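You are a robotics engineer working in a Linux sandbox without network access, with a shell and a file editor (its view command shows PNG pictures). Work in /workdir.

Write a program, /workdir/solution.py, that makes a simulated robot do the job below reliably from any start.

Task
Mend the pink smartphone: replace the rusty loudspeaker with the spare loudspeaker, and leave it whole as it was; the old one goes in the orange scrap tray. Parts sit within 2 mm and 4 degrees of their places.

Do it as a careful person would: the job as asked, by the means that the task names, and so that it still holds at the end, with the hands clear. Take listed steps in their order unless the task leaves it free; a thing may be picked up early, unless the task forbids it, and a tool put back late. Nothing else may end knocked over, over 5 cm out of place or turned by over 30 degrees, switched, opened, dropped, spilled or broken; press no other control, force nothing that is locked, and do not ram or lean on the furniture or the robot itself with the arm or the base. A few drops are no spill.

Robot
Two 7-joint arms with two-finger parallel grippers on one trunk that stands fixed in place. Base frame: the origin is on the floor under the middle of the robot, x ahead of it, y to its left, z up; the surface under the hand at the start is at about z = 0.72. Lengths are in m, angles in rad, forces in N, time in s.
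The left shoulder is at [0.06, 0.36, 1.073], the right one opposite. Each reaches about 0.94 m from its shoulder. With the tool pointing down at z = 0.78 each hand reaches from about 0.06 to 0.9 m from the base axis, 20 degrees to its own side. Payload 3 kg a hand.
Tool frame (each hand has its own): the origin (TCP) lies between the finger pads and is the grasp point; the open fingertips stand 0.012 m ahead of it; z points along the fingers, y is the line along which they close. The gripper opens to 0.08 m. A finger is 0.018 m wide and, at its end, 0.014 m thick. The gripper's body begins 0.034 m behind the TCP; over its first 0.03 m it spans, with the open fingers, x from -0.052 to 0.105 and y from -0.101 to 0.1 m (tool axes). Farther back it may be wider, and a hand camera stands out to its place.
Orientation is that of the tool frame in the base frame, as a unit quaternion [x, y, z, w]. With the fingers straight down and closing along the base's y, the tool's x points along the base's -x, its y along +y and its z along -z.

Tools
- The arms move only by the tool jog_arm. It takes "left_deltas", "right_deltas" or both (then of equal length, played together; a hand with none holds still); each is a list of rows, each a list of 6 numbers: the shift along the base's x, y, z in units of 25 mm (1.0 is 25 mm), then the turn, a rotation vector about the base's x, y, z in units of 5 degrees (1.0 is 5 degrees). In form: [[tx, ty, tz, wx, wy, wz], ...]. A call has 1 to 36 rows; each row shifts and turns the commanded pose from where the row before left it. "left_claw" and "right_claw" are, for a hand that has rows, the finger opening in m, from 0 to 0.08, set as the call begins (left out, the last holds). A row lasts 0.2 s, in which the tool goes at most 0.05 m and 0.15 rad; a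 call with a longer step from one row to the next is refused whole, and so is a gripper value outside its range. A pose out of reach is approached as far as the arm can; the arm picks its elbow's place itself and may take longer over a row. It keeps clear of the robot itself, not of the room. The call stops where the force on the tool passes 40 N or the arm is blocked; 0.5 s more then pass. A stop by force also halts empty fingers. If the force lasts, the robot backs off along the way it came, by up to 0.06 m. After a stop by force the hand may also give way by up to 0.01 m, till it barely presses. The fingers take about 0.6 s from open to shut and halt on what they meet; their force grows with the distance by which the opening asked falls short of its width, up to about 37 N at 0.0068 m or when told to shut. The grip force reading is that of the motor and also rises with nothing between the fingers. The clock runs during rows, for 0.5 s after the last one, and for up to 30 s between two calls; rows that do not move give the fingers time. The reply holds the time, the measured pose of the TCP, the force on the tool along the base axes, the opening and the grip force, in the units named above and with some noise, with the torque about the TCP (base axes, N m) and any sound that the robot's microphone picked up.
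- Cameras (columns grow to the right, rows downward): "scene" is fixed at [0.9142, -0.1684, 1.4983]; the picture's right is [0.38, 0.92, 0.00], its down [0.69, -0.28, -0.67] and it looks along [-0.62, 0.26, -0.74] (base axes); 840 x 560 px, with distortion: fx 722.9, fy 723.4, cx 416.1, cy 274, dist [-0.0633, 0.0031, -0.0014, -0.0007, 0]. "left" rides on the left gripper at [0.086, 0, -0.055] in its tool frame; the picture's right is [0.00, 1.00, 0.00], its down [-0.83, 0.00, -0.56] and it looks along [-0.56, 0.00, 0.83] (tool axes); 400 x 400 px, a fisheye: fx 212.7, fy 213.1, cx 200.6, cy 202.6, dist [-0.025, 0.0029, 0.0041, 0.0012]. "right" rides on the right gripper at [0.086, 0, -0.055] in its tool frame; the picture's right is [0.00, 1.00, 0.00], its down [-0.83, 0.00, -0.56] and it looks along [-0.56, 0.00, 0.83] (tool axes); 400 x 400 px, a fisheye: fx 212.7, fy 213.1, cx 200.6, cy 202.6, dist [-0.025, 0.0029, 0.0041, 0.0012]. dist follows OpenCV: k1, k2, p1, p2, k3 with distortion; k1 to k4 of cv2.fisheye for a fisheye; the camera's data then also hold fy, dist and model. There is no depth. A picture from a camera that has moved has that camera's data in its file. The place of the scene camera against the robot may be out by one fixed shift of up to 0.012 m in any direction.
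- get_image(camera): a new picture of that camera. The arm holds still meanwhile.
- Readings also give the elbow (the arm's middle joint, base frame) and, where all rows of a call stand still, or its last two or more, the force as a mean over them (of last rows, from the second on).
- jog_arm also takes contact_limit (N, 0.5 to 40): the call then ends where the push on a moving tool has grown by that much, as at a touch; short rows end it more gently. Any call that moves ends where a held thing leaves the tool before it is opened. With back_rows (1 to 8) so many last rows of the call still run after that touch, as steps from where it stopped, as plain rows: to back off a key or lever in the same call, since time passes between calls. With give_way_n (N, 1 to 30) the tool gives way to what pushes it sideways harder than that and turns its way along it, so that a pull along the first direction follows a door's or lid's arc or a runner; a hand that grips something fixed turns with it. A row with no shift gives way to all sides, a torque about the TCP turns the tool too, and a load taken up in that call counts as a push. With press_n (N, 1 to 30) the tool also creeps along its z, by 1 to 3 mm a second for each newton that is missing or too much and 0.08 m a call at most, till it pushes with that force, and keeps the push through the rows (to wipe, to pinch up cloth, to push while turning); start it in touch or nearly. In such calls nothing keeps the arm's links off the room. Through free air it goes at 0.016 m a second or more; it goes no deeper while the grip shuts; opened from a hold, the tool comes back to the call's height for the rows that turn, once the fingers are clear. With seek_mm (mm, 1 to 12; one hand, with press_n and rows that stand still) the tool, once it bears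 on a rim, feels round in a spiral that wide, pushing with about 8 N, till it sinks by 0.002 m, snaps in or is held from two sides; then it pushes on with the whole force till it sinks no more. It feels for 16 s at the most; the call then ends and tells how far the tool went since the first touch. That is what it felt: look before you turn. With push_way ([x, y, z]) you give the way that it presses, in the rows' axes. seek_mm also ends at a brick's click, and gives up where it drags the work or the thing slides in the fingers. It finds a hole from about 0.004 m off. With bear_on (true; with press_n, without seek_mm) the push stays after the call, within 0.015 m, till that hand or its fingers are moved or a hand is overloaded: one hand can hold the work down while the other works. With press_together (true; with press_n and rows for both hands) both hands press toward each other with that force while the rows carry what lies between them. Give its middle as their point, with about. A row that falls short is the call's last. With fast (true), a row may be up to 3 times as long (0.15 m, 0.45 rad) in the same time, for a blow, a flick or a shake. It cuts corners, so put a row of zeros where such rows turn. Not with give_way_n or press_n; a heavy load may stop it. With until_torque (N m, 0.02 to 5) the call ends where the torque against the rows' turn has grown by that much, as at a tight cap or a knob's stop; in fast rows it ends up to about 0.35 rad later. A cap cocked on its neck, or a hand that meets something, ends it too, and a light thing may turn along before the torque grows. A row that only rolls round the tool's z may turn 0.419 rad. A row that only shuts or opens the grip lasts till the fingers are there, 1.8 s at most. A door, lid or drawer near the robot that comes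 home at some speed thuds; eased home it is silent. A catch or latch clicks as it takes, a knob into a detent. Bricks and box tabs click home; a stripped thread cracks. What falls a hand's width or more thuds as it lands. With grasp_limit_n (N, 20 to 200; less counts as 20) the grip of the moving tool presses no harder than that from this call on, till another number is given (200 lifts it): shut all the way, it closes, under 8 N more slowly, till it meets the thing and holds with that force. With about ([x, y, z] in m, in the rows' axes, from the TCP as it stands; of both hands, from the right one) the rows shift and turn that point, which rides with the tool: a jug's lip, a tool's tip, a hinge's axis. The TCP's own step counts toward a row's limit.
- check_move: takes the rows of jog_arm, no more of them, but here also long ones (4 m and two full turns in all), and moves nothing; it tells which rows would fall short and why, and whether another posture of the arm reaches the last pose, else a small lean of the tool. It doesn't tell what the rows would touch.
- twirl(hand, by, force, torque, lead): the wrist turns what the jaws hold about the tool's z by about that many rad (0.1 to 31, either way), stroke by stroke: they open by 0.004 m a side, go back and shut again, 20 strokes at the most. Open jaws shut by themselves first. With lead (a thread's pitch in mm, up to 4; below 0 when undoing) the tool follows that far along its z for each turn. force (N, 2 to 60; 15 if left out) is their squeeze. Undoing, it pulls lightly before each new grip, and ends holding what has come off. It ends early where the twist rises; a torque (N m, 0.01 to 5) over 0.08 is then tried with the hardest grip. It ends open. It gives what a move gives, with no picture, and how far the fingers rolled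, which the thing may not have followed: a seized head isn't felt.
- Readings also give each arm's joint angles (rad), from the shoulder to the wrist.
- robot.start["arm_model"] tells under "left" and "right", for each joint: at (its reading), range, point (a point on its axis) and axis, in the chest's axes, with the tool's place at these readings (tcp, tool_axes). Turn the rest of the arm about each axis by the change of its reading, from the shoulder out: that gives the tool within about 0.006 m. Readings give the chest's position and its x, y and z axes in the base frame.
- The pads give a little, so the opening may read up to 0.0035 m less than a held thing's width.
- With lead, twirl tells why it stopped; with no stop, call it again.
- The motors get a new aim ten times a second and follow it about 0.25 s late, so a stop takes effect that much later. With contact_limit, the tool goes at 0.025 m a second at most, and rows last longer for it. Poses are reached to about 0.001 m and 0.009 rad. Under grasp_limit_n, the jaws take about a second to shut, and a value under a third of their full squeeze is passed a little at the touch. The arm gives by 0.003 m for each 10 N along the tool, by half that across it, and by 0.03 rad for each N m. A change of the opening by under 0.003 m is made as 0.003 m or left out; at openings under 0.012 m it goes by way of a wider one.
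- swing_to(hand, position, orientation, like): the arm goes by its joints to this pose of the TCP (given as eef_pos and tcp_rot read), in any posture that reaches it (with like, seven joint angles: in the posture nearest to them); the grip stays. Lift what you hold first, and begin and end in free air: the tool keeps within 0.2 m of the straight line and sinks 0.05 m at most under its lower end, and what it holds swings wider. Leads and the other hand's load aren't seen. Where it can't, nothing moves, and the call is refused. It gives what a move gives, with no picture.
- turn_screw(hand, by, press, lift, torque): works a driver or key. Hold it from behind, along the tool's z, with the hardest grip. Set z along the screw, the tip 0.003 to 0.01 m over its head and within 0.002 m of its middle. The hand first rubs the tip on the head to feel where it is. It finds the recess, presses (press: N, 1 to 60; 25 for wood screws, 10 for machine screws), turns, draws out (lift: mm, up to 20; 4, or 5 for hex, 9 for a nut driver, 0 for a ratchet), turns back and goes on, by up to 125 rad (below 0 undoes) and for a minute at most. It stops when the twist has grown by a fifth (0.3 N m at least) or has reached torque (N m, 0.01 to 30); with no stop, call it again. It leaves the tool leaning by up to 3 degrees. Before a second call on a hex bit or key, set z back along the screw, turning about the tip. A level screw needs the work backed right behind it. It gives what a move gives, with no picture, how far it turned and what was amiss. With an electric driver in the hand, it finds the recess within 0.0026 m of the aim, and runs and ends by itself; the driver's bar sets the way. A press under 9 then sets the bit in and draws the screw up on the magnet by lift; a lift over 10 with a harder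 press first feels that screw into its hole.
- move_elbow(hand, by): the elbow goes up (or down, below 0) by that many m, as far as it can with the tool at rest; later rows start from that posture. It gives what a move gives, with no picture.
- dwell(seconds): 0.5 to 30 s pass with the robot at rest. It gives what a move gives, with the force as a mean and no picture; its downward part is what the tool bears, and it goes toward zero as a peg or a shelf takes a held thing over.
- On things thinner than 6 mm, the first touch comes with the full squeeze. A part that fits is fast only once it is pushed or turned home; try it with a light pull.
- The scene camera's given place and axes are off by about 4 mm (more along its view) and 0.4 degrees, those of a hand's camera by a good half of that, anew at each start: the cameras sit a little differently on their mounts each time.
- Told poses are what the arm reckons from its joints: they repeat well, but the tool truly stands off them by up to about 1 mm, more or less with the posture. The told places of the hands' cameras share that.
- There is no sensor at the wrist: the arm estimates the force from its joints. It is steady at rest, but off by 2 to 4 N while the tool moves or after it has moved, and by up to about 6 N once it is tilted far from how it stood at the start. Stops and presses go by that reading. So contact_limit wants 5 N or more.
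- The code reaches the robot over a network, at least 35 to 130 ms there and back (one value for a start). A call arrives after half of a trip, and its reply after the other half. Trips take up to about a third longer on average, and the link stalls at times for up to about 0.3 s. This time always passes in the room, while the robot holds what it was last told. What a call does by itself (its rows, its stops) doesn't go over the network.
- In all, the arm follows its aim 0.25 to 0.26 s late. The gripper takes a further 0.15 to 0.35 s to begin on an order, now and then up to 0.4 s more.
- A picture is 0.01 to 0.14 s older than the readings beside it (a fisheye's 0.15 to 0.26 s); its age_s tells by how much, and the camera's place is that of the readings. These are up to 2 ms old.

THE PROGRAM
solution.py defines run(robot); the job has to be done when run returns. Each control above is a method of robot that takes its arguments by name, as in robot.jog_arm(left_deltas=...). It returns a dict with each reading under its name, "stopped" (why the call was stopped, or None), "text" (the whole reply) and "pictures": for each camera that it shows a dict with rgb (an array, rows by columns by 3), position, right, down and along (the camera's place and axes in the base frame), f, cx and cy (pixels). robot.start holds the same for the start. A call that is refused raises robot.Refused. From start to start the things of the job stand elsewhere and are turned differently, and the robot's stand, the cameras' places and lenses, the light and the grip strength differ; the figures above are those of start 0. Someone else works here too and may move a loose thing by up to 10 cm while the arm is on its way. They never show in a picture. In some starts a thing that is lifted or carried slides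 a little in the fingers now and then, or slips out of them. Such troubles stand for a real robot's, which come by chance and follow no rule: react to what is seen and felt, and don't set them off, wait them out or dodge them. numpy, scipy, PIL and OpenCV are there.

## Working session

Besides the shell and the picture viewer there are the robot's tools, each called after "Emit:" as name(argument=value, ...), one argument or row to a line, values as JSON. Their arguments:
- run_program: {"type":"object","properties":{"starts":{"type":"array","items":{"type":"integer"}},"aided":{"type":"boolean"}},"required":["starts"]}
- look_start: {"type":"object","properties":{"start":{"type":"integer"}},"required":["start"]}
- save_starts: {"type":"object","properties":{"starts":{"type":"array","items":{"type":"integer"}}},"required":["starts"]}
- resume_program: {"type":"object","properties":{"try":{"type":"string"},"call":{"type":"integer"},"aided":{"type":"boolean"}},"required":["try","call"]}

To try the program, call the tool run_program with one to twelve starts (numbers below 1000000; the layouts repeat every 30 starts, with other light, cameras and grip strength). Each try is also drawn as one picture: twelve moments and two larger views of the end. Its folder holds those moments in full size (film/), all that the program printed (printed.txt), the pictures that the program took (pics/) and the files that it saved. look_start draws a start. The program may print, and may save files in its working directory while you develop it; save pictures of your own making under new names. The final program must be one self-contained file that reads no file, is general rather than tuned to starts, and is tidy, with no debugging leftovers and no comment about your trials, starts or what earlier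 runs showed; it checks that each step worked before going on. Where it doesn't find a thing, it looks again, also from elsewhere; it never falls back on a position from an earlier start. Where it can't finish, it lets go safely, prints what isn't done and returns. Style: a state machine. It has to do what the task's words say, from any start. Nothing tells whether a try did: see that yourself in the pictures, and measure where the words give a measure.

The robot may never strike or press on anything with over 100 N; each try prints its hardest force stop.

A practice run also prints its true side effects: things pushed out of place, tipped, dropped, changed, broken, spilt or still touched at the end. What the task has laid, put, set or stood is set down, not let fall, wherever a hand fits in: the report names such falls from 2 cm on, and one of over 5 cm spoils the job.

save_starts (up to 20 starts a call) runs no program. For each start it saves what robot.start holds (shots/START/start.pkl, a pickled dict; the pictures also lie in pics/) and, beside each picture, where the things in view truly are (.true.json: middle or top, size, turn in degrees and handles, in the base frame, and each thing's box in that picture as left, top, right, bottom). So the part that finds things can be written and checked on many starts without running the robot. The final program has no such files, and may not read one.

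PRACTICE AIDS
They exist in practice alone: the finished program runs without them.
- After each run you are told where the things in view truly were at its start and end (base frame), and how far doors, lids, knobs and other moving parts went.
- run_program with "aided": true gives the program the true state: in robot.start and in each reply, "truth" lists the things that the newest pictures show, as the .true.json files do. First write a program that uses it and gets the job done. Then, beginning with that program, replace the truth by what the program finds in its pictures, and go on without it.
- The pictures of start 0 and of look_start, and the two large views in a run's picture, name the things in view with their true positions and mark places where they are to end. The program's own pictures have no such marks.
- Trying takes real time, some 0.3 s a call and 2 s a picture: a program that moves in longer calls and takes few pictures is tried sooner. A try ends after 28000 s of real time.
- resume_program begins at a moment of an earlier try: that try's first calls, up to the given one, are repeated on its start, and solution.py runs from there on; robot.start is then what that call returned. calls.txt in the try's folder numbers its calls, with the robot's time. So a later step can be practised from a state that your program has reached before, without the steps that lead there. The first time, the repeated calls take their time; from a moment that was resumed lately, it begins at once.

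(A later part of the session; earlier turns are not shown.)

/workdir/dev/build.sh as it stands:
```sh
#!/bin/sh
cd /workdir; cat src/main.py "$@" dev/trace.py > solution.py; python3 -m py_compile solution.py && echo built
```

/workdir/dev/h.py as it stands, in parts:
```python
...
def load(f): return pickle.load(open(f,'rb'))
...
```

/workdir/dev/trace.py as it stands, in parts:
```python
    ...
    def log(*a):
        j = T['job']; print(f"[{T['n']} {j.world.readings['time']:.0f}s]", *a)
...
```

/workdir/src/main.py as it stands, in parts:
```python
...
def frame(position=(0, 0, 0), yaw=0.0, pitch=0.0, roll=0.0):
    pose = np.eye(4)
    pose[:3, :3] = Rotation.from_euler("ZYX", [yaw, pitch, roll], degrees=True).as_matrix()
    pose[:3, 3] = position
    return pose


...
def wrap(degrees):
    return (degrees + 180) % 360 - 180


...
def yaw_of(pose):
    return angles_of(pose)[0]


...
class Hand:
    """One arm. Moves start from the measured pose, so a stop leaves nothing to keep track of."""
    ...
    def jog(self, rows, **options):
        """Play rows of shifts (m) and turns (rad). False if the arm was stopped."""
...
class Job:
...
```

```bash
cd /workdir && cat > dev/ins.sh <<'E'
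#!/bin/sh
# insertion summary
for d in runs/$1*; do echo "--- $d"; awk '/== line the/{p=1} /== inspect|== fetch|== measure/{p=0} p' $d/log.txt | grep -v "012345\|== \|fit phone" | sed 's/ True \[.*//; s/loudspeaker//; s/truth//; s/jog_arm \[[^]]*\]//' | cut -c1-150; done
E
chmod +x dev/ins.sh; dev/ins.sh 020; sed -n '/== scrap the rusty/,/== measure for the spare/p' runs/020_start2/log.txt | cut -c1-200
```

```text
--- runs/020_start10
[171 257s]   fit spare  [171] 0125 (549.7 -130.5 764.9|-0.3 -0.2 0.1) d (0.0 0.3 -1.5|0.1 0.0 -0.0) q=0.96  [0.549, -0.131, 0.769] 0.0 t1 
[174 260s]    right align (549.5 -131.3 774.6|89.5 -0.1 -0.2) err (0.0 0.1 -0.1|-0.4 -0.1 -0.2) F [1.5, -1.4, 1.0] gap 0.0487  
[187 271s]    right push (550.2 -130.4 769.0|89.7 -0.1 -0.4)  F [-4.7, -5.1, 33.2] gap 0.0487
[196 282s]   fit spare  [194, 196] 0125 (549.6 -130.5 754.7|-0.6 0.0 0.0) d (0.1 -0.4 0.4|-0.3 0.0 0.0) q=0.99  [0.549, -0.131, 0.758] 0.0 t0 
[198 288s]    right align (549.8 -130.9 777.6|89.7 0.0 0.0) err (-0.4 -0.2 0.1|0.3 0.0 0.0) F [1.6, -2.3, 0.2] gap 0.0  
[209 297s]    right push (550.1 -130.3 773.2|89.8 -0.1 -0.2)  F [-3.6, -6.7, 30.2] gap 0.0
[210 298s]    !  ['heard: snap']
[245 347s]   fit back cover [245] 0125 (550.0 -79.3 765.1|-0.0 0.0 0.0) d (0.1 1.1 -0.9|0.1 0.0 0.0) q=1.00  [0.55, -0.079, 0.77] 0.0 t0 
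[246 348s]    left align (549.7 -81.8 774.6|-90.0 -0.2 0.0) err (0.3 0.1 0.0|0.2 -0.2 -0.0) F [-0.2, 1.3, 0.6] gap 0.0589  
[256 356s]    !  ['heard: snap']
[256 356s]    left push (549.7 -81.5 768.6|-90.2 0.0 0.0)  F [-6.1, 7.9, 21.3] gap 0.0589
--- runs/020_start12
[175 250s]   fit spare  [175] 0125 (549.4 -130.0 765.7|-0.2 0.0 0.0) d (0.1 1.2 -0.8|0.1 0.0 0.0) q=0.96  [0.55, -0.13, 0.769] 0.0 t0 
[178 253s]    right align (548.8 -132.2 774.2|89.2 0.0 0.0) err (-0.2 0.3 -0.5|-0.3 0.0 0.0) F [-0.4, 0.7, -1.0] gap 0.0488  
[189 262s]    !  ['heard: snap']
[189 262s]    right push (549.3 -131.5 768.3|89.4 -0.1 -0.1)  F [-5.7, -4.0, 28.4] gap 0.0488
[224 312s]   fit back cover [224] 0125 (549.5 -79.7 765.7|-0.0 -0.3 -0.3) d (0.1 1.2 -0.1|-0.0 0.0 0.0) q=1.00  [0.549, -0.08, 0.77] 0.0 t0 
[227 315s]    left align (549.8 -80.7 773.6|-90.3 -0.2 -0.2) err (0.3 0.1 0.1|-0.1 -0.2 -0.2) F [-2.6, 1.1, -1.9] gap 0.059  
[236 322s]    !  ['heard: snap']
[236 322s]    left push (549.7 -80.0 768.0|-90.2 -0.1 -0.1)  F [-6.7, 4.0, 14.1] gap 0.059
--- runs/020_start14
[169 244s]   fit spare  [169] 0125 (451.6 -79.6 765.8|0.3 0.2 -0.2) d (0.5 0.6 -0.0|0.3 0.0 0.0) q=0.96  [0.451, -0.08, 0.77] 0.0 t0 
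[171 246s]    right align (449.9 -80.5 774.1|90.0 -0.1 -0.1) err (0.3 -0.0 0.0|0.1 -0.1 -0.1) F [0.0, -1.3, -0.3] gap 0.0488  
[182 254s]    right push (450.3 -79.5 768.1|90.1 -0.2 -0.0)  F [-4.3, -5.8, 30.0] gap 0.0488
[184 258s]    !  ['heard: snap']
[219 304s]   fit back cover [219] 0125 (450.7 -28.4 765.4|-0.0 0.1 -0.1) d (-0.4 1.0 -0.3|-0.0 0.0 0.0) q=1.00  [0.451, -0.029, 0.77] 0.0 t0 
[220 305s]    left align (450.1 -30.5 774.0|-90.0 -0.1 -0.1) err (0.0 -0.3 -0.1|-0.1 -0.1 -0.1) F [0.6, 0.4, 1.1] gap 0.059  
[228 311s]    !  ['heard: snap']
[228 311s]    left push (450.1 -30.3 768.6|-89.8 -0.0 0.2)  F [-2.2, 5.0, 16.5] gap 0.059
--- runs/020_start2
[200 277s]   fit spare  [200] 0125 (499.4 -129.8 765.8|-0.8 0.2 0.1) d (-0.2 -0.0 0.1|-0.8 0.0 0.0) q=0.96  [0.5, -0.131, 0.77] 0.0 t1 
[203 280s]    right align (499.1 -129.6 774.0|91.0 -0.2 -0.2) err (0.6 0.2 0.4|0.3 -0.2 -0.2) F [-0.3, -0.4, -1.4] gap 0.0488  
[215 290s]    right push (499.2 -129.6 768.3|91.0 -0.2 -0.0)  F [-8.5, -4.0, 31.3] gap 0.0488
[224 300s]   fit spare  [222, 224] 0125 (498.9 -129.7 754.3|0.7 0.0 0.0) d (0.0 -0.4 0.3|-0.1 0.0 0.0) q=0.98  [0.499, -0.13, 0.758] 1.0 t0 
[228 308s]    right align (498.4 -130.1 777.7|90.6 0.2 -0.1) err (-0.4 0.5 0.2|-0.1 0.2 -0.1) F [-0.9, -0.8, -2.0] gap 0.0  
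[239 316s]    !  ['heard: snap']
[239 316s]    right push (498.8 -129.8 771.9|90.6 0.3 -0.2)  F [-9.6, -4.9, 26.8] gap 0.0
[279 372s]   fit back cover [279] 0125 (500.2 -78.7 765.3|-0.3 -0.2 -0.2) d (-0.1 0.8 -0.2|-0.1 0.0 -0.0) q=1.00  [0.5, -0.078, 0.769] 0.0 t0 
[282 375s]    left align (499.7 -80.0 774.8|-89.7 0.2 -0.3) err (-0.3 -0.7 0.4|0.2 0.2 -0.3) F [-1.8, -0.1, -0.7] gap 0.0592  
[293 383s]    !  ['heard: snap']
[293 383s]    left push (500.0 -80.5 769.3|-89.9 -0.0 0.2)  F [-7.2, 7.8, 27.1] gap 0.0592
--- runs/020_start5
[172 256s]   fit spare  [172] 0125 (400.0 -30.3 766.3|-1.1 0.0 0.2) d (-0.3 -0.3 0.1|-1.1 0.0 0.0) q=0.80  [0.4, -0.031, 0.771] 0.0 t0 
[175 260s]    right align (400.7 -30.2 774.5|91.0 -0.2 -0.0) err (0.0 0.0 0.4|-0.1 -0.2 -0.0) F [-0.2, 0.4, 1.2] gap 0.0488  
[187 269s]    right push (400.8 -29.7 768.3|91.0 -0.1 -0.1)  F [-1.9, -5.6, 32.3] gap 0.0488
[196 280s]   fit spare  [194, 196] 0125 (400.4 -30.4 754.6|0.7 0.0 0.0) d (0.1 -0.4 0.5|-0.2 0.0 0.0) q=0.98  [0.4, -0.03, 0.758] 1.0 t0 
[199 286s]    right align (400.6 -30.3 777.7|90.5 0.0 -0.2) err (0.1 -0.2 0.2|-0.2 0.0 -0.2) F [0.4, 0.1, 2.0] gap 0.0  
[210 296s]    !  ['heard: snap']
[210 296s]    right push (400.6 -29.8 772.6|90.6 -0.2 -0.2)  F [-2.2, -6.2, 33.2] gap 0.0
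[256 359s]   fit back cover [256] 0125 (400.2 19.4 765.1|-0.3 -0.0 -0.3) d (-0.3 0.6 -0.4|0.1 0.0 0.0) q=1.00  [0.4, 0.02, 0.769] 0.0 t0 
[259 363s]    left align (400.4 17.7 774.4|-90.4 -0.3 0.0) err (-0.0 -0.0 0.6|-0.3 -0.3 0.0) F [0.0, -1.6, -0.8] gap 0.0592  
[268 370s]    !  ['heard: snap']
[268 370s]    left push (400.0 17.9 768.2|-90.3 -0.2 0.1)  F [-4.0, 5.8, 22.8] gap 0.0592
--- runs/020_start9
[173 254s]   fit spare  [173] 0125 (549.1 -80.9 767.4|-0.1 0.1 0.1) d (-0.0 -1.2 0.7|0.1 0.0 0.0) q=0.80  [0.55, -0.081, 0.771] 0.0 t0 
[176 257s]    right align (548.9 -79.0 773.8|90.2 -0.1 0.1) err (0.1 -0.0 0.4|0.1 -0.1 0.1) F [1.8, -0.4, 1.6] gap 0.0488  
[189 268s]    right push (549.7 -78.9 768.1|90.1 0.2 0.0)  F [-4.5, -7.5, 35.8] gap 0.0488
[198 278s]   fit spare  [196, 198] 0125 (549.3 -80.9 756.3|0.5 0.0 0.0) d (0.1 -0.1 0.2|-0.2 0.0 0.0) q=0.97  [0.55, -0.08, 0.758] 0.0 t0 
[202 287s]    right align (549.7 -80.8 776.9|90.3 0.0 0.0) err (0.1 -0.4 -0.6|-0.2 0.0 0.0) F [2.1, -1.2, 2.3] gap 0.0  
[214 297s]    !  ['heard: snap']
[214 297s]    right push (550.1 -81.2 771.8|90.3 0.0 -0.2)  F [-3.9, -9.4, 30.3] gap 0.0
[250 347s]   fit back cover [250] 0125 (549.5 -29.4 764.8|-0.1 0.0 -0.3) d (0.4 1.0 -0.8|0.2 0.0 -0.0) q=1.00  [0.549, -0.03, 0.769] 0.0 t1 
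[252 349s]    left align (550.5 -31.2 774.2|-90.0 -0.2 0.0) err (0.2 0.3 -0.1|0.2 -0.2 0.0) F [-1.4, 0.5, 0.0] gap 0.059  
[263 358s]    !  ['heard: snap']
[263 358s]    left push (550.3 -30.7 768.5|-90.2 -0.2 0.0)  F [-7.2, 10.7, 26.9] gap 0.059
[134 196s] == scrap the rusty one cpu 5
[135 197s]    ! jog_arm ['right_deltas'] ['stopped in row 7 (right hand): the held thing left the tool; the commanded pose is now the measured one']
scrap the rusty one: the rusty loudspeaker slipped out of the fingers
[136 198s] == check the tray cpu 5
[142 204s]   fit rusty loudspeaker [140, 142] 012345 (488.4 -44.9 758.3|2.6 1.1 -1.2) d (0.0 -0.7 4.3|2.6 1.1 -1.2) q=1.00 truth [0.489, -0.045, 0.761] 3.0 t4 
[142 204s]   fit rusty loudspeaker [140, 142] 0125 (488.4 -44.8 758.4|2.4 0.0 0.0) d (0.1 0.1 0.1|-0.2 0.0 0.0) q=1.00 truth [0.489, -0.045, 0.761] 3.0 t4 
[147 210s]   fit scrap tray [145, 147] 015 (469.5 100.5 720.0|0.0 0.0 0.0) d (-0.4 0.6 0.0|0.0 0.0 0.0) q=0.90 truth [0.47, 0.1, 0.732] 0.0 t0 
check the tray: the rusty loudspeaker is not in the tray
[147 210s] == regain the rusty one cpu 6
[152 213s]   fit rusty loudspeaker [150, 152] 012345 (488.1 -44.7 757.4|2.8 1.1 -2.2) d (-0.3 -1.2 3.4|2.8 1.1 -2.2) q=0.99 truth [0.489, -0.045, 0.761] 3.0 t4 
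[152 213s]   fit rusty loudspeaker [150, 152] 0125 (488.2 -44.5 757.4|2.4 0.0 0.0) d (0.1 0.2 0.0|-0.3 0.0 0.0) q=1.00 truth [0.489, -0.045, 0.761] 3.0 t4 
[154 216s]   fit rusty loudspeaker [154] 015 (488.3 -44.5 757.4|1.9 0.0 0.0) d (0.1 0.0 0.0|-0.5 0.0 0.0) q=1.00 truth [0.489, -0.045, 0.761] 3.0 t4 
[158 221s]    right align (488.4 -44.9 781.9|91.9 -0.2 0.4) err (-0.4 -0.1 -0.0|0.0 -0.2 0.4) F [-1.2, -0.6, -2.0] gap 0.0617  
[159 223s]    right lower (488.5 -44.6 772.3|91.9 -0.2 0.3) err (-0.1 -0.2 0.4|0.0 -0.2 0.3) F [-0.3, 0.2, -1.6] gap 0.0617 0.00036558609111836393 
[160 225s] == scrap the rusty one cpu 7
[163 228s]   fit scrap tray [163] 015 (469.8 101.1 720.0|0.1 0.0 0.0) d (0.3 0.6 0.0|0.1 0.0 0.0) q=0.77 truth [0.47, 0.1, 0.732] 0.0 t0 
[165 232s]    right lower (469.8 100.1 738.7|89.9 -0.1 0.1) err (-0.3 -0.3 -0.1|-0.1 -0.1 0.1) F [-0.6, -0.7, 1.4] gap 0.0488 -6.685286386287626e-05 
[167 236s] == check the tray cpu 7
[172 241s]   fit rusty loudspeaker [170, 172] 012345 (469.4 99.2 723.4|1.0 0.3 -5.6) d (-0.4 -1.0 1.4|1.0 0.3 -5.6) q=0.97 truth [0.469, 0.1, 0.727] 1.0 t0 
[172 241s]   fit rusty loudspeaker [170, 172] 0125 (469.4 99.7 723.1|1.1 0.0 0.0) d (-0.0 0.5 -0.3|0.1 0.0 0.0) q=0.94 truth [0.469, 0.1, 0.727] 1.0 t0 
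[176 245s]   fit scrap tray [174, 176] 015 (469.8 100.3 720.0|-0.0 0.0 0.0) d (0.3 -0.2 0.0|-0.0 0.0 0.0) q=0.86 truth [0.47, 0.1, 0.732] 0.0 t0 
[176 245s] == measure for the spare cpu 8
```

View /workdir/runs/020_start2/film.png

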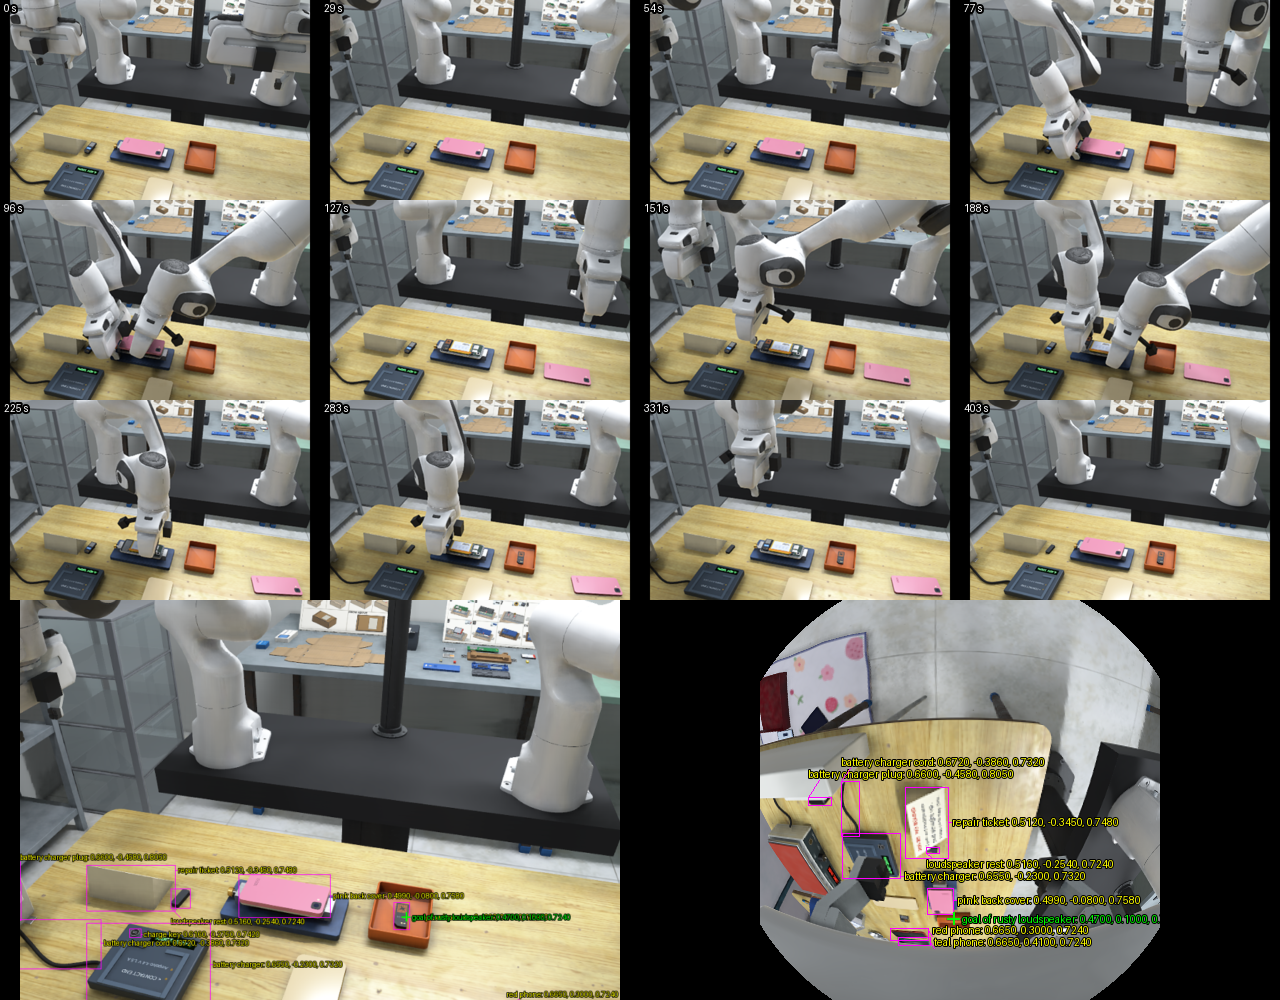

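```bash
cd /workdir && cat > dev/inject.py <<'E'


# ======================= dev fault injection =======================
def _inject(plan):
    import random
    st = {'job': None, 'rng': None, 'left': dict(plan)}
    init = Job.__init__
    def init2(self, robot):
        init(self, robot); st['job'] = self
        st['rng'] = random.Random(int(sum(robot.start['left_eef_pos']) * 1e4 + sum(robot.start['right_eef_pos']) * 1e5) + SEED)
    Job.__init__ = init2
    carry = Hand.carry_over
    def carry2(self, pose):
        state = st['job'].state
        if st['left'].get(state, 0) > 0 and self.load:
            st['left'][state] -= 1
            f = st['rng'].uniform(0.1, 0.9)
            here = self.pose @ self.load.in_hand
            mid = frame(here[:3, 3] + f * (pose - here)[:3, 3], yaw_of(here) + f * wrap(yaw_of(pose) - yaw_of(here)))
            carry(self, mid)
            rel = (inv(st['job'].holder) @ self.pose @ self.load.in_hand)[:3, 3] * 1e3
            print(f"  DROP in '{state}' at {rel.round()}")
            self.jog(np.zeros((6, 6)), **{f"{self.name}_claw": 0.08})
        carry(self, pose)
    Hand.carry_over = carry2
SEED = 0
_inject({'lay the cover down': 2, 'scrap the rusty one': 2, 'bring the spare': 2, 'bring the cover': 2})
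E
dev/build.sh dev/inject.py
```

```text
built
```

Emit:
run_program(
  starts=[6,11,13,15,16,17],
  aided=true,
)

```text
start 6: the program ran to its end; ended at 553 s after 397 calls; force stops 8, the hardest at 47 N; side effects: none; picture: runs/021_start6/film.png
truly, at the start (base frame, m): spare loudspeaker middle [0.349, -0.099, 0.731], turned -95.0 degrees; pink back cover middle [0.4, 0.07, 0.758], turned -90.0 degrees; orange scrap tray top [0.37, 0.25, 0.724], turned -90.0 degrees; battery charger plug middle [0.56, -0.308, 0.805], turned -180.0 degrees; phone hot plate plug middle [0.79, -0.308, 0.805], turned -180.0 degrees; battery charger cord middle [0.572, -0.236, 0.732]; heat dial middle [0.698, -0.075, 0.75], turned to 0.0 degrees (shut 0.0, open 270.0); charge key middle [0.516, -0.125, 0.742], slid to -0.0 (shut 0.0, open 0.002); black circuit board middle [0.55, 0.285, 0.721], turned 82.0 degrees; battery charger middle [0.555, -0.08, 0.732], turned -90.0 degrees; red phone middle [0.565, 0.45, 0.724], turned 98.0 degrees; phone hot plate cord middle [0.792, -0.24, 0.732]; phone hot plate middle [0.775, -0.05, 0.756], turned -90.0 degrees; repair ticket middle [0.412, -0.195, 0.748], turned -90.0 degrees; orange scrap tray middle [0.37, 0.25, 0.732], turned -90.0 degrees; alcohol pump dish middle [0.7, 0.135, 0.805], slid to -0.0 (shut 0.0, open 0.004)
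truly, at the end (base frame, m): spare loudspeaker middle [0.368, -0.02, 0.737], turned -89.0 degrees; pink back cover middle [0.479, 0.315, 0.724], turned -78.0 degrees; rusty loudspeaker middle [0.373, 0.221, 0.727], turned -93.0 degrees; orange scrap tray top [0.37, 0.25, 0.724], turned -90.0 degrees; red phone middle [0.565, 0.45, 0.724], turned 98.0 degrees; teal phone middle [0.565, 0.56, 0.724], turned 86.0 degrees; battery charger plug middle [0.56, -0.308, 0.805], turned -180.0 degrees; black circuit board middle [0.55, 0.285, 0.721], turned 82.0 degrees; microfibre cloth middle [0.546, 0.723, 0.723], its own corners [[0.615, 0.656, 0.723], [0.611, 0.786, 0.725], [0.481, 0.787, 0.723], [0.485, 0.658, 0.723]], 100% lying open; orange scrap tray middle [0.37, 0.25, 0.732], turned -90.0 degrees; steel screw dish middle [0.735, 0.495, 0.728], turned 90.0 degrees; battery charger cord middle [0.572, -0.236, 0.732]; repair ticket middle [0.412, -0.195, 0.748], turned -90.0 degrees; gold glass back middle [0.555, 0.15, 0.728], turned -180.0 degrees; gold phone middle [0.555, 0.15, 0.723], turned -180.0 degrees; charge key middle [0.516, -0.125, 0.742], slid to -0.0 (shut 0.0, open 0.002)
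truly, parts that move: heat dial turns from 0 (shut) to 270 (open) degrees: 0 at the start, 0 to 0 on the way, 0 at the end; charge key slides from 0 (shut) to 2 (open) mm: -0 at the start, -0 to -0 on the way, -0 at the end; alcohol pump dish slides from 0 (shut) to 4 (open) mm: -0 at the start, -0 to -0 on the way, -0 at the end; flat phone battery lead turns from -10 (shut) to 170 (open) degrees: -0.1 at the start, -0.1 to -0.1 on the way, -0.1 at the end; new phone battery pull tab turns from -9 (shut) to 180 (open) degrees: -9 at the start, -9 to -9 on the way, -9 at the end; hot plate power key slides from 0 (shut) to 2 (open) mm: -0 at the start, -0 to -0 on the way, -0 at the end
  DROP in 'lay the cover down' at [  0. 133.  46.]
lay the cover down: the back cover slipped out of the fingers
check the laid cover: the cover does not lie flat on the bench
  DROP in 'lay the cover down' at [ -0. 208.  47.]
lay the cover down: the back cover slipped out of the fingers
check the laid cover: the cover does not lie flat on the bench
regain the cover: the fingers missed the back cover
lay the cover down: the left hand is empty
check the laid cover: the cover does not lie flat on the bench
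regain the cover: the fingers missed the back cover
lay the cover down: the left hand is empty
  DROP in 'scrap the rusty one' at [-28. 157.  46.]
scrap the rusty one: the rusty loudspeaker slipped out of the fingers
looking for the rusty loudspeaker: the right hand did not get to its place
  DROP in 'bring the spare' at [ -36. -136.   45.]
bring the spare: the spare loudspeaker slipped out of the fingers
  DROP in 'bring the spare' at [-17. -90.  46.]
bring the spare: the spare loudspeaker slipped out of the fingers
fetch the spare: the right hand did not get to its place
press the spare: the spare loudspeaker does not lie on its seat
fetch the spare: something is in the fingers' way at the spare loudspeaker
press the spare: the spare loudspeaker does not lie on its seat
fetch the spare: something is in the fingers' way at the spare loudspeaker
press the spare: the spare loudspeaker does not lie on its seat
fetch the spare: something is in the fingers' way at the spare loudspeaker
press the spare: the spare loudspeaker does not lie on its seat
fetch the spare: something is in the fingers' way at the spare loudspeaker
press the spare: the spare loudspeaker does not lie on its seat
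fetch the spare: the right hand did not get to its place
press the spare: the spare loudspeaker does not lie on its seat
Not done: 'fetch the spare' and the steps after it.

start 11: the program ran to its end; ended at 644 s after 402 calls; force stops 5, the hardest at 40 N; side effects: none; picture: runs/021_start11/film.png
truly, at the start (base frame, m): spare loudspeaker middle [0.541, -0.079, 0.731], turned -79.0 degrees; pink back cover middle [0.45, -0.03, 0.758], turned -90.0 degrees; orange scrap tray top [0.42, 0.15, 0.724], turned -90.0 degrees; battery charger plug middle [0.61, -0.408, 0.805], turned -180.0 degrees; black circuit board middle [0.6, 0.185, 0.721], turned 82.0 degrees; charge key middle [0.566, -0.225, 0.742], slid to -0.0 (shut 0.0, open 0.002); battery charger middle [0.605, -0.18, 0.732], turned -90.0 degrees; wipes box middle [0.798, 0.195, 0.761], turned 133.0 degrees; heat dial middle [0.748, -0.175, 0.75], turned to 0.0 degrees (shut 0.0, open 270.0); alcohol pump dish middle [0.75, 0.035, 0.805], slid to -0.0 (shut 0.0, open 0.004); red phone middle [0.615, 0.35, 0.724], turned 98.0 degrees; battery charger cord middle [0.622, -0.336, 0.732]; black port tester middle [0.798, 0.195, 0.736], turned 136.0 degrees; gold glass back middle [0.605, 0.05, 0.728], turned -180.0 degrees; stickers box middle [0.827, 0.158, 0.754], turned 135.0 degrees; gold phone middle [0.605, 0.05, 0.723], turned -180.0 degrees
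truly, at the end (base frame, m): spare loudspeaker middle [0.541, -0.079, 0.731], turned -79.0 degrees; pink back cover middle [0.429, 0.268, 0.724], turned -82.0 degrees; rusty loudspeaker middle [0.426, 0.082, 0.723], turned 103.0 degrees; orange scrap tray top [0.42, 0.15, 0.724], turned -91.0 degrees; battery charger plug middle [0.61, -0.408, 0.805], turned -180.0 degrees; teal phone middle [0.615, 0.46, 0.724], turned 86.0 degrees; repair ticket middle [0.462, -0.295, 0.748], turned -90.0 degrees; red phone middle [0.615, 0.35, 0.724], turned 98.0 degrees; battery charger cord middle [0.622, -0.336, 0.732]; charge key middle [0.566, -0.225, 0.742], slid to -0.0 (shut 0.0, open 0.002); orange scrap tray middle [0.42, 0.15, 0.732], turned -91.0 degrees; battery charger middle [0.605, -0.18, 0.732], turned -90.0 degrees; black circuit board middle [0.6, 0.185, 0.721], turned 82.0 degrees; phone hot plate plug middle [0.84, -0.408, 0.805], turned -180.0 degrees
truly, parts that move: charge key slides from 0 (shut) to 2 (open) mm: -0 at the start, -0 to -0 on the way, -0 at the end; heat dial turns from 0 (shut) to 270 (open) degrees: 0 at the start, 0 to 0 on the way, 0 at the end; alcohol pump dish slides from 0 (shut) to 4 (open) mm: -0 at the start, -0 to -0 on the way, -0 at the end; flat phone battery lead turns from -10 (shut) to 170 (open) degrees: -0.1 at the start, -0.1 to -0.1 on the way, -0.1 at the end; new phone battery pull tab turns from -9 (shut) to 180 (open) degrees: -9 at the start, -9 to -9 on the way, -9 at the end; charger spring pin slides from 0 (shut) to 1 (open) mm: -0 at the start, -0 to -0 on the way, -0 at the end; hot plate power key slides from 0 (shut) to 2 (open) mm: -0 at the start, -0 to -0 on the way, -0 at the end
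  DROP in 'lay the cover down' at [ -2. 285.  46.]
lay the cover down: the back cover slipped out of the fingers
unclip the rusty one: the right hand did not get to its place
scrap the rusty one: the right hand is empty
check the tray: the rusty loudspeaker is not in the tray
  DROP in 'scrap the rusty one' at [-13.  51.  46.]
scrap the rusty one: the rusty loudspeaker slipped out of the fingers
check the tray: the rusty loudspeaker is not in the tray
  DROP in 'scrap the rusty one' at [-21. 105.  48.]
scrap the rusty one: the rusty loudspeaker slipped out of the fingers
looking for the rusty loudspeaker: the right hand did not get to its place
looking for the rusty loudspeaker: the right hand did not get to its place
check the tray: the rusty loudspeaker is nowhere to be seen
looking for the rusty loudspeaker: the right hand did not get to its place
looking for the rusty loudspeaker: the right hand did not get to its place
regain the rusty one: the rusty loudspeaker is nowhere to be seen
scrap the rusty one: the right hand is empty
check the tray: the rusty loudspeaker is nowhere to be seen
regain the rusty one: the right hand did not get to its place
scrap the rusty one: the right hand is empty
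looking for the rusty loudspeaker: the right hand did not get to its place
check the tray: the right hand did not get to its place
looking for the rusty loudspeaker: the right hand did not get to its place
regain the rusty one: the right hand did not get to its place
scrap the rusty one: the right hand is empty
looking for the rusty loudspeaker: the right hand did not get to its place
check the tray: the right hand did not get to its place
looking for the rusty loudspeaker: the right hand did not get to its place
regain the rusty one: the right hand did not get to its place
scrap the rusty one: the right hand is empty
looking for the rusty loudspeaker: the right hand did not get to its place
check the tray: the right hand did not get to its place
looking for the rusty loudspeaker: the right hand did not get to its place
regain the rusty one: the right hand did not get to its place
scrap the rusty one: the right hand is empty
looking for the rusty loudspeaker: the right hand did not get to its place
check the tray: the right hand did not get to its place
looking for the rusty loudspeaker: the right hand did not get to its place
regain the rusty one: the right hand did not get to its place
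Not done: 'scrap the rusty one' and the steps after it.

start 13: the program ran to its end; ended at 523 s after 398 calls; force stops 5, the hardest at 49 N; side effects: none; picture: runs/021_start13/film.png
truly, at the start (base frame, m): spare loudspeaker middle [0.475, -0.28, 0.731], turned -103.0 degrees; pink back cover middle [0.55, -0.13, 0.758], turned -90.0 degrees; orange scrap tray top [0.52, 0.05, 0.724], turned -90.0 degrees; orange scrap tray middle [0.52, 0.05, 0.732], turned -90.0 degrees; battery charger plug middle [0.71, -0.508, 0.805], turned -180.0 degrees; repair ticket middle [0.562, -0.395, 0.748], turned -90.0 degrees; charge key middle [0.666, -0.325, 0.742], slid to -0.0 (shut 0.0, open 0.002); phone holder middle [0.55, -0.13, 0.74], turned -90.0 degrees; battery charger cord middle [0.722, -0.436, 0.732]; loudspeaker rest middle [0.475, -0.28, 0.724], turned -103.0 degrees; black circuit board middle [0.7, 0.085, 0.721], turned 82.0 degrees; battery charger middle [0.705, -0.28, 0.732], turned -90.0 degrees; gold glass back middle [0.705, -0.05, 0.728], turned -180.0 degrees; gold phone middle [0.705, -0.05, 0.723], turned -180.0 degrees; red phone middle [0.715, 0.25, 0.724], turned 98.0 degrees; hot plate power key middle [0.855, -0.333, 0.753], slid to -0.0 (shut 0.0, open 0.002)
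truly, at the end (base frame, m): spare loudspeaker middle [0.525, -0.245, 0.731], turned -30.0 degrees; pink back cover middle [0.55, 0.197, 0.724], turned -89.0 degrees; rusty loudspeaker middle [0.523, 0.024, 0.727], turned -88.0 degrees; orange scrap tray top [0.52, 0.05, 0.724], turned -90.0 degrees; repair ticket middle [0.562, -0.395, 0.748], turned -90.0 degrees; battery charger plug middle [0.71, -0.508, 0.805], turned -180.0 degrees; loudspeaker rest middle [0.475, -0.28, 0.724], turned -103.0 degrees; charge key middle [0.666, -0.325, 0.742], slid to -0.0 (shut 0.0, open 0.002); battery charger cord middle [0.722, -0.436, 0.732]; teal phone middle [0.715, 0.36, 0.724], turned 86.0 degrees; battery charger middle [0.705, -0.28, 0.732], turned -90.0 degrees; red phone middle [0.715, 0.25, 0.724], turned 98.0 degrees
truly, parts that move: charge key slides from 0 (shut) to 2 (open) mm: -0 at the start, -0 to -0 on the way, -0 at the end; hot plate power key slides from 0 (shut) to 2 (open) mm: -0 at the start, -0 to -0 on the way, -0 at the end; heat dial turns from 0 (shut) to 270 (open) degrees: 0 at the start, 0 to 0 on the way, 0 at the end; flat phone battery lead turns from -10 (shut) to 170 (open) degrees: -0.1 at the start, -0.1 to -0.1 on the way, -0.1 at the end; alcohol pump dish slides from 0 (shut) to 4 (open) mm: -0 at the start, -0 to -0 on the way, -0 at the end
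  DROP in 'lay the cover down' at [  1. 102.  46.]
lay the cover down: the back cover slipped out of the fingers
check the laid cover: the cover does not lie flat on the bench
  DROP in 'lay the cover down' at [ -1. 161.  46.]
lay the cover down: the back cover slipped out of the fingers
check the laid cover: the cover does not lie flat on the bench
  DROP in 'scrap the rusty one' at [-19.  88.  46.]
scrap the rusty one: the rusty loudspeaker slipped out of the fingers
check the tray: the rusty loudspeaker is not in the tray
  DROP in 'scrap the rusty one' at [-27. 154.  47.]
scrap the rusty one: the rusty loudspeaker slipped out of the fingers
  DROP in 'bring the spare' at [ -51. -119.   45.]
bring the spare: the spare loudspeaker slipped out of the fingers
  DROP in 'bring the spare' at [-13. -69.  46.]
bring the spare: the spare loudspeaker slipped out of the fingers
fetch the spare: something is in the fingers' way at the spare loudspeaker
press the spare: the spare loudspeaker does not lie on its seat
fetch the spare: something is in the fingers' way at the spare loudspeaker
press the spare: the spare loudspeaker does not lie on its seat
fetch the spare: something is in the fingers' way at the spare loudspeaker
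press the spare: the spare loudspeaker does not lie on its seat
fetch the spare: something is in the fingers' way at the spare loudspeaker
press the spare: the spare loudspeaker does not lie on its seat
fetch the spare: something is in the fingers' way at the spare loudspeaker
press the spare: the spare loudspeaker does not lie on its seat
fetch the spare: something is in the fingers' way at the spare loudspeaker
press the spare: the spare loudspeaker does not lie on its seat
Not done: 'fetch the spare' and the steps after it.

start 15: the program crashed; ended at 702 s after 451 calls; force stops 0; side effects: none; picture: runs/021_start15/film.png
truly, at the start (base frame, m): spare loudspeaker middle [0.451, -0.123, 0.731], turned -121.0 degrees; pink back cover middle [0.55, -0.08, 0.758], turned -90.0 degrees; orange scrap tray top [0.52, 0.1, 0.724], turned -90.0 degrees; repair ticket middle [0.562, -0.345, 0.748], turned -90.0 degrees; battery charger plug middle [0.71, -0.458, 0.805], turned -180.0 degrees; charge key middle [0.666, -0.275, 0.742], slid to -0.0 (shut 0.0, open 0.002); orange scrap tray middle [0.52, 0.1, 0.732], turned -90.0 degrees; battery charger cord middle [0.722, -0.386, 0.732]; battery charger middle [0.705, -0.23, 0.732], turned -90.0 degrees; black circuit board middle [0.7, 0.135, 0.721], turned 82.0 degrees; gold glass back middle [0.705, 0.0, 0.728], turned -180.0 degrees; gold phone middle [0.705, 0.0, 0.723], turned -180.0 degrees; phone holder middle [0.55, -0.08, 0.74], turned -90.0 degrees; loudspeaker rest middle [0.451, -0.123, 0.724], turned -121.0 degrees; red phone middle [0.715, 0.3, 0.724], turned 98.0 degrees; alcohol pump dish middle [0.85, -0.015, 0.805], slid to -0.0 (shut 0.0, open 0.004)
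truly, at the end (base frame, m): spare loudspeaker middle [0.451, -0.123, 0.731], turned -121.0 degrees; pink back cover middle [0.55, 0.303, 0.724], turned -90.0 degrees; rusty loudspeaker middle [0.531, 0.038, 0.73], turned -168.0 degrees; orange scrap tray top [0.52, 0.1, 0.724], turned -90.0 degrees; alcohol pump dish middle [0.85, -0.015, 0.805], slid to -0.0 (shut 0.0, open 0.004); heat dial middle [0.848, -0.225, 0.75], turned to 0.0 degrees (shut 0.0, open 270.0); flat phone battery lead middle [0.801, -0.158, 0.723], turned to -0.1 degrees (shut -10.0, open 170.0); screen cleaner spray trigger middle [0.991, -0.025, 0.9], turned to -0.0 degrees (shut 0.0, open 20.0); flat phone battery middle [0.78, -0.106, 0.722], turned 90.0 degrees; battery charger middle [0.705, -0.23, 0.732], turned -90.0 degrees; hot plate power key middle [0.855, -0.283, 0.753], slid to -0.0 (shut 0.0, open 0.002); phone hot plate middle [0.925, -0.2, 0.756], turned -90.0 degrees; alcohol dispenser middle [0.85, -0.015, 0.759], turned -90.0 degrees; screen cleaner spray middle [0.96, -0.025, 0.832], turned -180.0 degrees; charge key middle [0.666, -0.275, 0.742], slid to -0.0 (shut 0.0, open 0.002); gold glass back middle [0.705, 0.0, 0.728], turned -180.0 degrees
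truly, parts that move: charge key slides from 0 (shut) to 2 (open) mm: -0 at the start, -0 to -0 on the way, -0 at the end; alcohol pump dish slides from 0 (shut) to 4 (open) mm: -0 at the start, -0 to -0 on the way, -0 at the end; heat dial turns from 0 (shut) to 270 (open) degrees: 0 at the start, 0 to 0 on the way, 0 at the end; flat phone battery lead turns from -10 (shut) to 170 (open) degrees: -0.1 at the start, -0.1 to -0.1 on the way, -0.1 at the end; hot plate power key slides from 0 (shut) to 2 (open) mm: -0 at the start, -0 to -0 on the way, -0 at the end; screen cleaner spray trigger turns from 0 (shut) to 20 (open) degrees: -0 at the start, -0 to -0 on the way, -0 at the end
 loudspeaker: the right hand did not get to its place
check the tray: the right hand did not get to its place
looking for the rusty loudspeaker: the right hand did not get to its place
regain the rusty one: the right hand did not get to its place
scrap the rusty one: the right hand is empty
looking for the rusty loudspeaker: the right hand did not get to its place
check the tray: the right hand did not get to its place
looking for the rusty loudspeaker: the right hand did not get to its place
regain the rusty one: the right hand did not get to its place
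scrap the rusty one: the right hand is empty
looking for the rusty loudspeaker: the right hand did not get to its place
check the tray: the right hand did not get to its place
looking for the rusty loudspeaker: the right hand did not get to its place
regain the rusty one: the right hand did not get to its place
scrap the rusty one: the right hand is empty
looking for the rusty loudspeaker: the right hand did not get to its place
check the tray: the right hand did not get to its place
looking for the rusty loudspeaker: the right hand did not get to its place
regain the rusty one: the right hand did not get to its place
scrap the rusty one: the right hand is empty
looking for the rusty loudspeaker: the right hand did not get to its place
check the tray: the right hand did not get to its place
looking for the rusty loudspeaker: the right hand did not get to its place
regain the rusty one: the right hand did not get to its place
Not done: 'unclip the rusty one' and the steps after it.
Traceback (most recent call last):
  File "solution.py", line 1033, in run2
    try: run0(robot)
         ~~~~^^^^^^^
  File "solution.py", line 942, in run
    Job(robot).run()
    ~~~~~~~~~~~~~~^^
  File "solution.py", line 624, in run
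    self.clear_hands()
    ~~~~~~~~~~~~~~~~^^
  File "solution.py", line 896, in clear_hands
    hand.park()
    ~~~~~~~~~^^
  File "solution.py", line 560, in park
    self.travel(frame((0.45, 0.5 * self.side, SWING_HEIGHT), self.easy_yaw))
    ~~~~~~~~~~~^^^^^^^^^^^^^^^^^^^^^^^^^^^^^^^^^^^^^^^^^^^^^^^^^^^^^^^^^^^^^
  File "solution.py", line 487, in travel
    raise Setback(f"the {self.name} hand did not get to its place")
<run_path>.Setback: the right hand did not get to its place

start 16: the program ran to its end; ended at 896 s after 543 calls; force stops 0; side effects: none; picture: runs/021_start16/film.png
truly, at the start (base frame, m): spare loudspeaker middle [0.44, -0.121, 0.731], turned -74.0 degrees; pink back cover middle [0.5, 0.02, 0.758], turned -90.0 degrees; orange scrap tray top [0.47, 0.2, 0.724], turned -90.0 degrees; battery charger plug middle [0.66, -0.358, 0.805], turned -180.0 degrees; charge key middle [0.616, -0.175, 0.742], slid to -0.0 (shut 0.0, open 0.002); repair ticket middle [0.512, -0.245, 0.748], turned -90.0 degrees; battery charger cord middle [0.672, -0.286, 0.732]; battery charger middle [0.655, -0.13, 0.732], turned -90.0 degrees; orange scrap tray middle [0.47, 0.2, 0.732], turned -90.0 degrees; black circuit board middle [0.65, 0.235, 0.721], turned 82.0 degrees; gold glass back middle [0.655, 0.1, 0.728], turned -180.0 degrees; gold phone middle [0.655, 0.1, 0.723], turned -180.0 degrees; loudspeaker rest middle [0.44, -0.121, 0.724], turned -74.0 degrees; heat dial middle [0.798, -0.125, 0.75], turned to 0.0 degrees (shut 0.0, open 270.0); phone holder middle [0.5, 0.02, 0.74], turned -90.0 degrees; alcohol pump dish middle [0.8, 0.085, 0.805], slid to -0.0 (shut 0.0, open 0.004)
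truly, at the end (base frame, m): spare loudspeaker middle [0.497, -0.002, 0.769], turned 56.0 degrees; rusty loudspeaker middle [0.47, 0.2, 0.727], turned -90.0 degrees; orange scrap tray top [0.47, 0.2, 0.724], turned -90.0 degrees; battery charger plug middle [0.66, -0.358, 0.805], turned -180.0 degrees; red phone middle [0.665, 0.4, 0.724], turned 98.0 degrees; repair ticket middle [0.512, -0.245, 0.748], turned -90.0 degrees; orange scrap tray middle [0.47, 0.2, 0.732], turned -90.0 degrees; battery charger cord middle [0.672, -0.286, 0.732]; black circuit board middle [0.65, 0.235, 0.721], turned 82.0 degrees; charge key middle [0.616, -0.175, 0.742], slid to -0.0 (shut 0.0, open 0.002)
truly, parts that move: charge key slides from 0 (shut) to 2 (open) mm: -0 at the start, -0 to -0 on the way, -0 at the end; heat dial turns from 0 (shut) to 270 (open) degrees: 0 at the start, 0 to 0 on the way, 0 at the end; alcohol pump dish slides from 0 (shut) to 4 (open) mm: -0 at the start, -0 to -0 on the way, -0 at the end; flat phone battery lead turns from -10 (shut) to 170 (open) degrees: -0.1 at the start, -0.1 to -0.1 on the way, -0.1 at the end; charger spring pin slides from 0 (shut) to 1 (open) mm: -0 at the start, -0 to -0 on the way, -0 at the end; hot plate power key slides from 0 (shut) to 2 (open) mm: -0 at the start, -0 to -0 on the way, -0 at the end; screen cleaner spray trigger turns from 0 (shut) to 20 (open) degrees: -0 at the start, -0 to -0 on the way, -0 at the end
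  DROP in 'lay the cover down' at [  0. 112.  46.]
lay the cover down: the back cover slipped out of the fingers
check the laid cover: the cover does not lie flat on the bench
  DROP in 'lay the cover down' at [ -1. 245.  46.]
lay the cover down: the back cover slipped out of the fingers
check the laid cover: the cover does not lie flat on the bench
  DROP in 'scrap the rusty one' at [-8. 16. 46.]
scrap the rusty one: the rusty loudspeaker slipped out of the fingers
check the tray: the rusty loudspeaker is not in the tray
scrap the rusty one: the rusty loudspeaker slipped out of the fingers
check the tray: the rusty loudspeaker is not in the tray
  DROP in 'bring the spare' at [ -7. -60.  46.]
bring the spare: the spare loudspeaker slipped out of the fingers
  DROP in 'bring the spare' at [ -2. -54.  47.]
bring the spare: the spare loudspeaker slipped out of the fingers
fetch the spare: the fingers missed the spare loudspeaker
press the spare: the spare loudspeaker is nowhere to be seen
fetch the spare: the spare loudspeaker is nowhere to be seen
press the spare: the spare loudspeaker is nowhere to be seen
fetch the spare: the spare loudspeaker is nowhere to be seen
press the spare: the spare loudspeaker is nowhere to be seen
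fetch the spare: the spare loudspeaker is nowhere to be seen
press the spare: the spare loudspeaker is nowhere to be seen
fetch the spare: the spare loudspeaker is nowhere to be seen
press the spare: the spare loudspeaker is nowhere to be seen
fetch the spare: the spare loudspeaker is nowhere to be seen
press the spare: the spare loudspeaker is nowhere to be seen
Not done: 'fetch the spare' and the steps after it.

start 17: the program ran to its end; ended at 631 s after 460 calls; force stops 2, the hardest at 40 N; side effects: none; picture: runs/021_start17/film.png
truly, at the start (base frame, m): spare loudspeaker middle [0.311, -0.042, 0.731], turned -86.0 degrees; pink back cover middle [0.4, 0.02, 0.758], turned -90.0 degrees; orange scrap tray top [0.37, 0.2, 0.724], turned -90.0 degrees; hot plate power key middle [0.705, -0.183, 0.753], slid to -0.0 (shut 0.0, open 0.002); heat dial middle [0.698, -0.125, 0.75], turned to 0.0 degrees (shut 0.0, open 270.0); phone hot plate middle [0.775, -0.1, 0.756], turned -90.0 degrees; battery charger middle [0.555, -0.13, 0.732], turned -90.0 degrees; charge key middle [0.516, -0.175, 0.742], slid to -0.0 (shut 0.0, open 0.002); battery charger plug middle [0.56, -0.358, 0.805], turned -180.0 degrees; phone hot plate plug middle [0.79, -0.358, 0.805], turned -180.0 degrees; black circuit board middle [0.55, 0.235, 0.721], turned 82.0 degrees; battery charger cord middle [0.572, -0.286, 0.732]; flat phone battery middle [0.63, -0.006, 0.722], turned 90.0 degrees; alcohol pump dish middle [0.7, 0.085, 0.805], slid to -0.0 (shut 0.0, open 0.004); screen cleaner spray trigger middle [0.841, 0.075, 0.9], turned to -0.0 degrees (shut 0.0, open 20.0); phone hot plate cord middle [0.792, -0.289, 0.732]
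truly, at the end (base frame, m): spare loudspeaker middle [0.353, -0.034, 0.741], turned -91.0 degrees; pink back cover middle [0.402, 0.365, 0.724], turned -90.0 degrees; rusty loudspeaker middle [0.369, 0.201, 0.727], turned -90.0 degrees; orange scrap tray top [0.37, 0.2, 0.724], turned -90.0 degrees; battery charger plug middle [0.56, -0.358, 0.805], turned -180.0 degrees; teal phone middle [0.565, 0.51, 0.724], turned 86.0 degrees; red phone middle [0.565, 0.4, 0.724], turned 98.0 degrees; microfibre cloth middle [0.546, 0.673, 0.723], its own corners [[0.614, 0.606, 0.723], [0.61, 0.736, 0.725], [0.481, 0.737, 0.723], [0.485, 0.608, 0.723]], 100% lying open; battery charger cord middle [0.572, -0.286, 0.732]; repair ticket middle [0.412, -0.245, 0.748], turned -90.0 degrees; steel screw dish middle [0.735, 0.445, 0.728], turned 90.0 degrees; black circuit board middle [0.55, 0.235, 0.721], turned 82.0 degrees; white back cover middle [0.735, 0.585, 0.722], turned 94.0 degrees; orange scrap tray middle [0.37, 0.2, 0.732], turned -90.0 degrees; charge key middle [0.516, -0.175, 0.742], slid to -0.0 (shut 0.0, open 0.002); wipes box middle [0.748, 0.245, 0.761], turned 133.0 degrees
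truly, parts that move: hot plate power key slides from 0 (shut) to 2 (open) mm: -0 at the start, -0 to -0 on the way, -0 at the end; heat dial turns from 0 (shut) to 270 (open) degrees: 0 at the start, 0 to 0 on the way, 0 at the end; charge key slides from 0 (shut) to 2 (open) mm: -0 at the start, -0 to -0 on the way, -0 at the end; alcohol pump dish slides from 0 (shut) to 4 (open) mm: -0 at the start, -0 to -0 on the way, -0 at the end; screen cleaner spray trigger turns from 0 (shut) to 20 (open) degrees: -0 at the start, -0 to -0 on the way, -0 at the end; flat phone battery lead turns from -10 (shut) to 170 (open) degrees: -0.1 at the start, -0.1 to -0.1 on the way, -0.1 at the end; new phone battery pull tab turns from -9 (shut) to 180 (open) degrees: -9 at the start, -9 to -9 on the way, -9 at the end; charger spring pin slides from 0 (shut) to 1 (open) mm: -0 at the start, -0 to -0 on the way, -0 at the end
  DROP in 'lay the cover down' at [-0. 40. 52.]
lay the cover down: the back cover slipped out of the fingers
check the laid cover: the cover does not lie flat on the bench
  DROP in 'lay the cover down' at [ -0. 185.  48.]
lay the cover down: the back cover slipped out of the fingers
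check the laid cover: the cover does not lie flat on the bench
  DROP in 'scrap the rusty one' at [-10.  25.  46.]
scrap the rusty one: the rusty loudspeaker slipped out of the fingers
check the tray: the rusty loudspeaker is not in the tray
  DROP in 'scrap the rusty one' at [-21. 113.  51.]
scrap the rusty one: the rusty loudspeaker slipped out of the fingers
check the tray: the rusty loudspeaker is not in the tray
  DROP in 'bring the spare' at [-25. -54.  46.]
bring the spare: the spare loudspeaker slipped out of the fingers
looking for the spare loudspeaker: the right hand did not get to its place
fetch the spare: the spare loudspeaker is nowhere to be seen
press the spare: the spare loudspeaker does not lie on its seat
fetch the spare: something is in the fingers' way at the spare loudspeaker
press the spare: the spare loudspeaker does not lie on its seat
fetch the spare: something is in the fingers' way at the spare loudspeaker
press the spare: the spare loudspeaker does not lie on its seat
fetch the spare: something is in the fingers' way at the spare loudspeaker
press the spare: the spare loudspeaker does not lie on its seat
fetch the spare: the fingers missed the spare loudspeaker
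press the spare: the spare loudspeaker does not lie on its seat
fetch the spare: something is in the fingers' way at the spare loudspeaker
press the spare: the spare loudspeaker does not lie on its seat
fetch the spare: something is in the fingers' way at the spare loudspeaker
press the spare: the spare loudspeaker does not lie on its seat
Not done: 'fetch the spare' and the steps after it.
```

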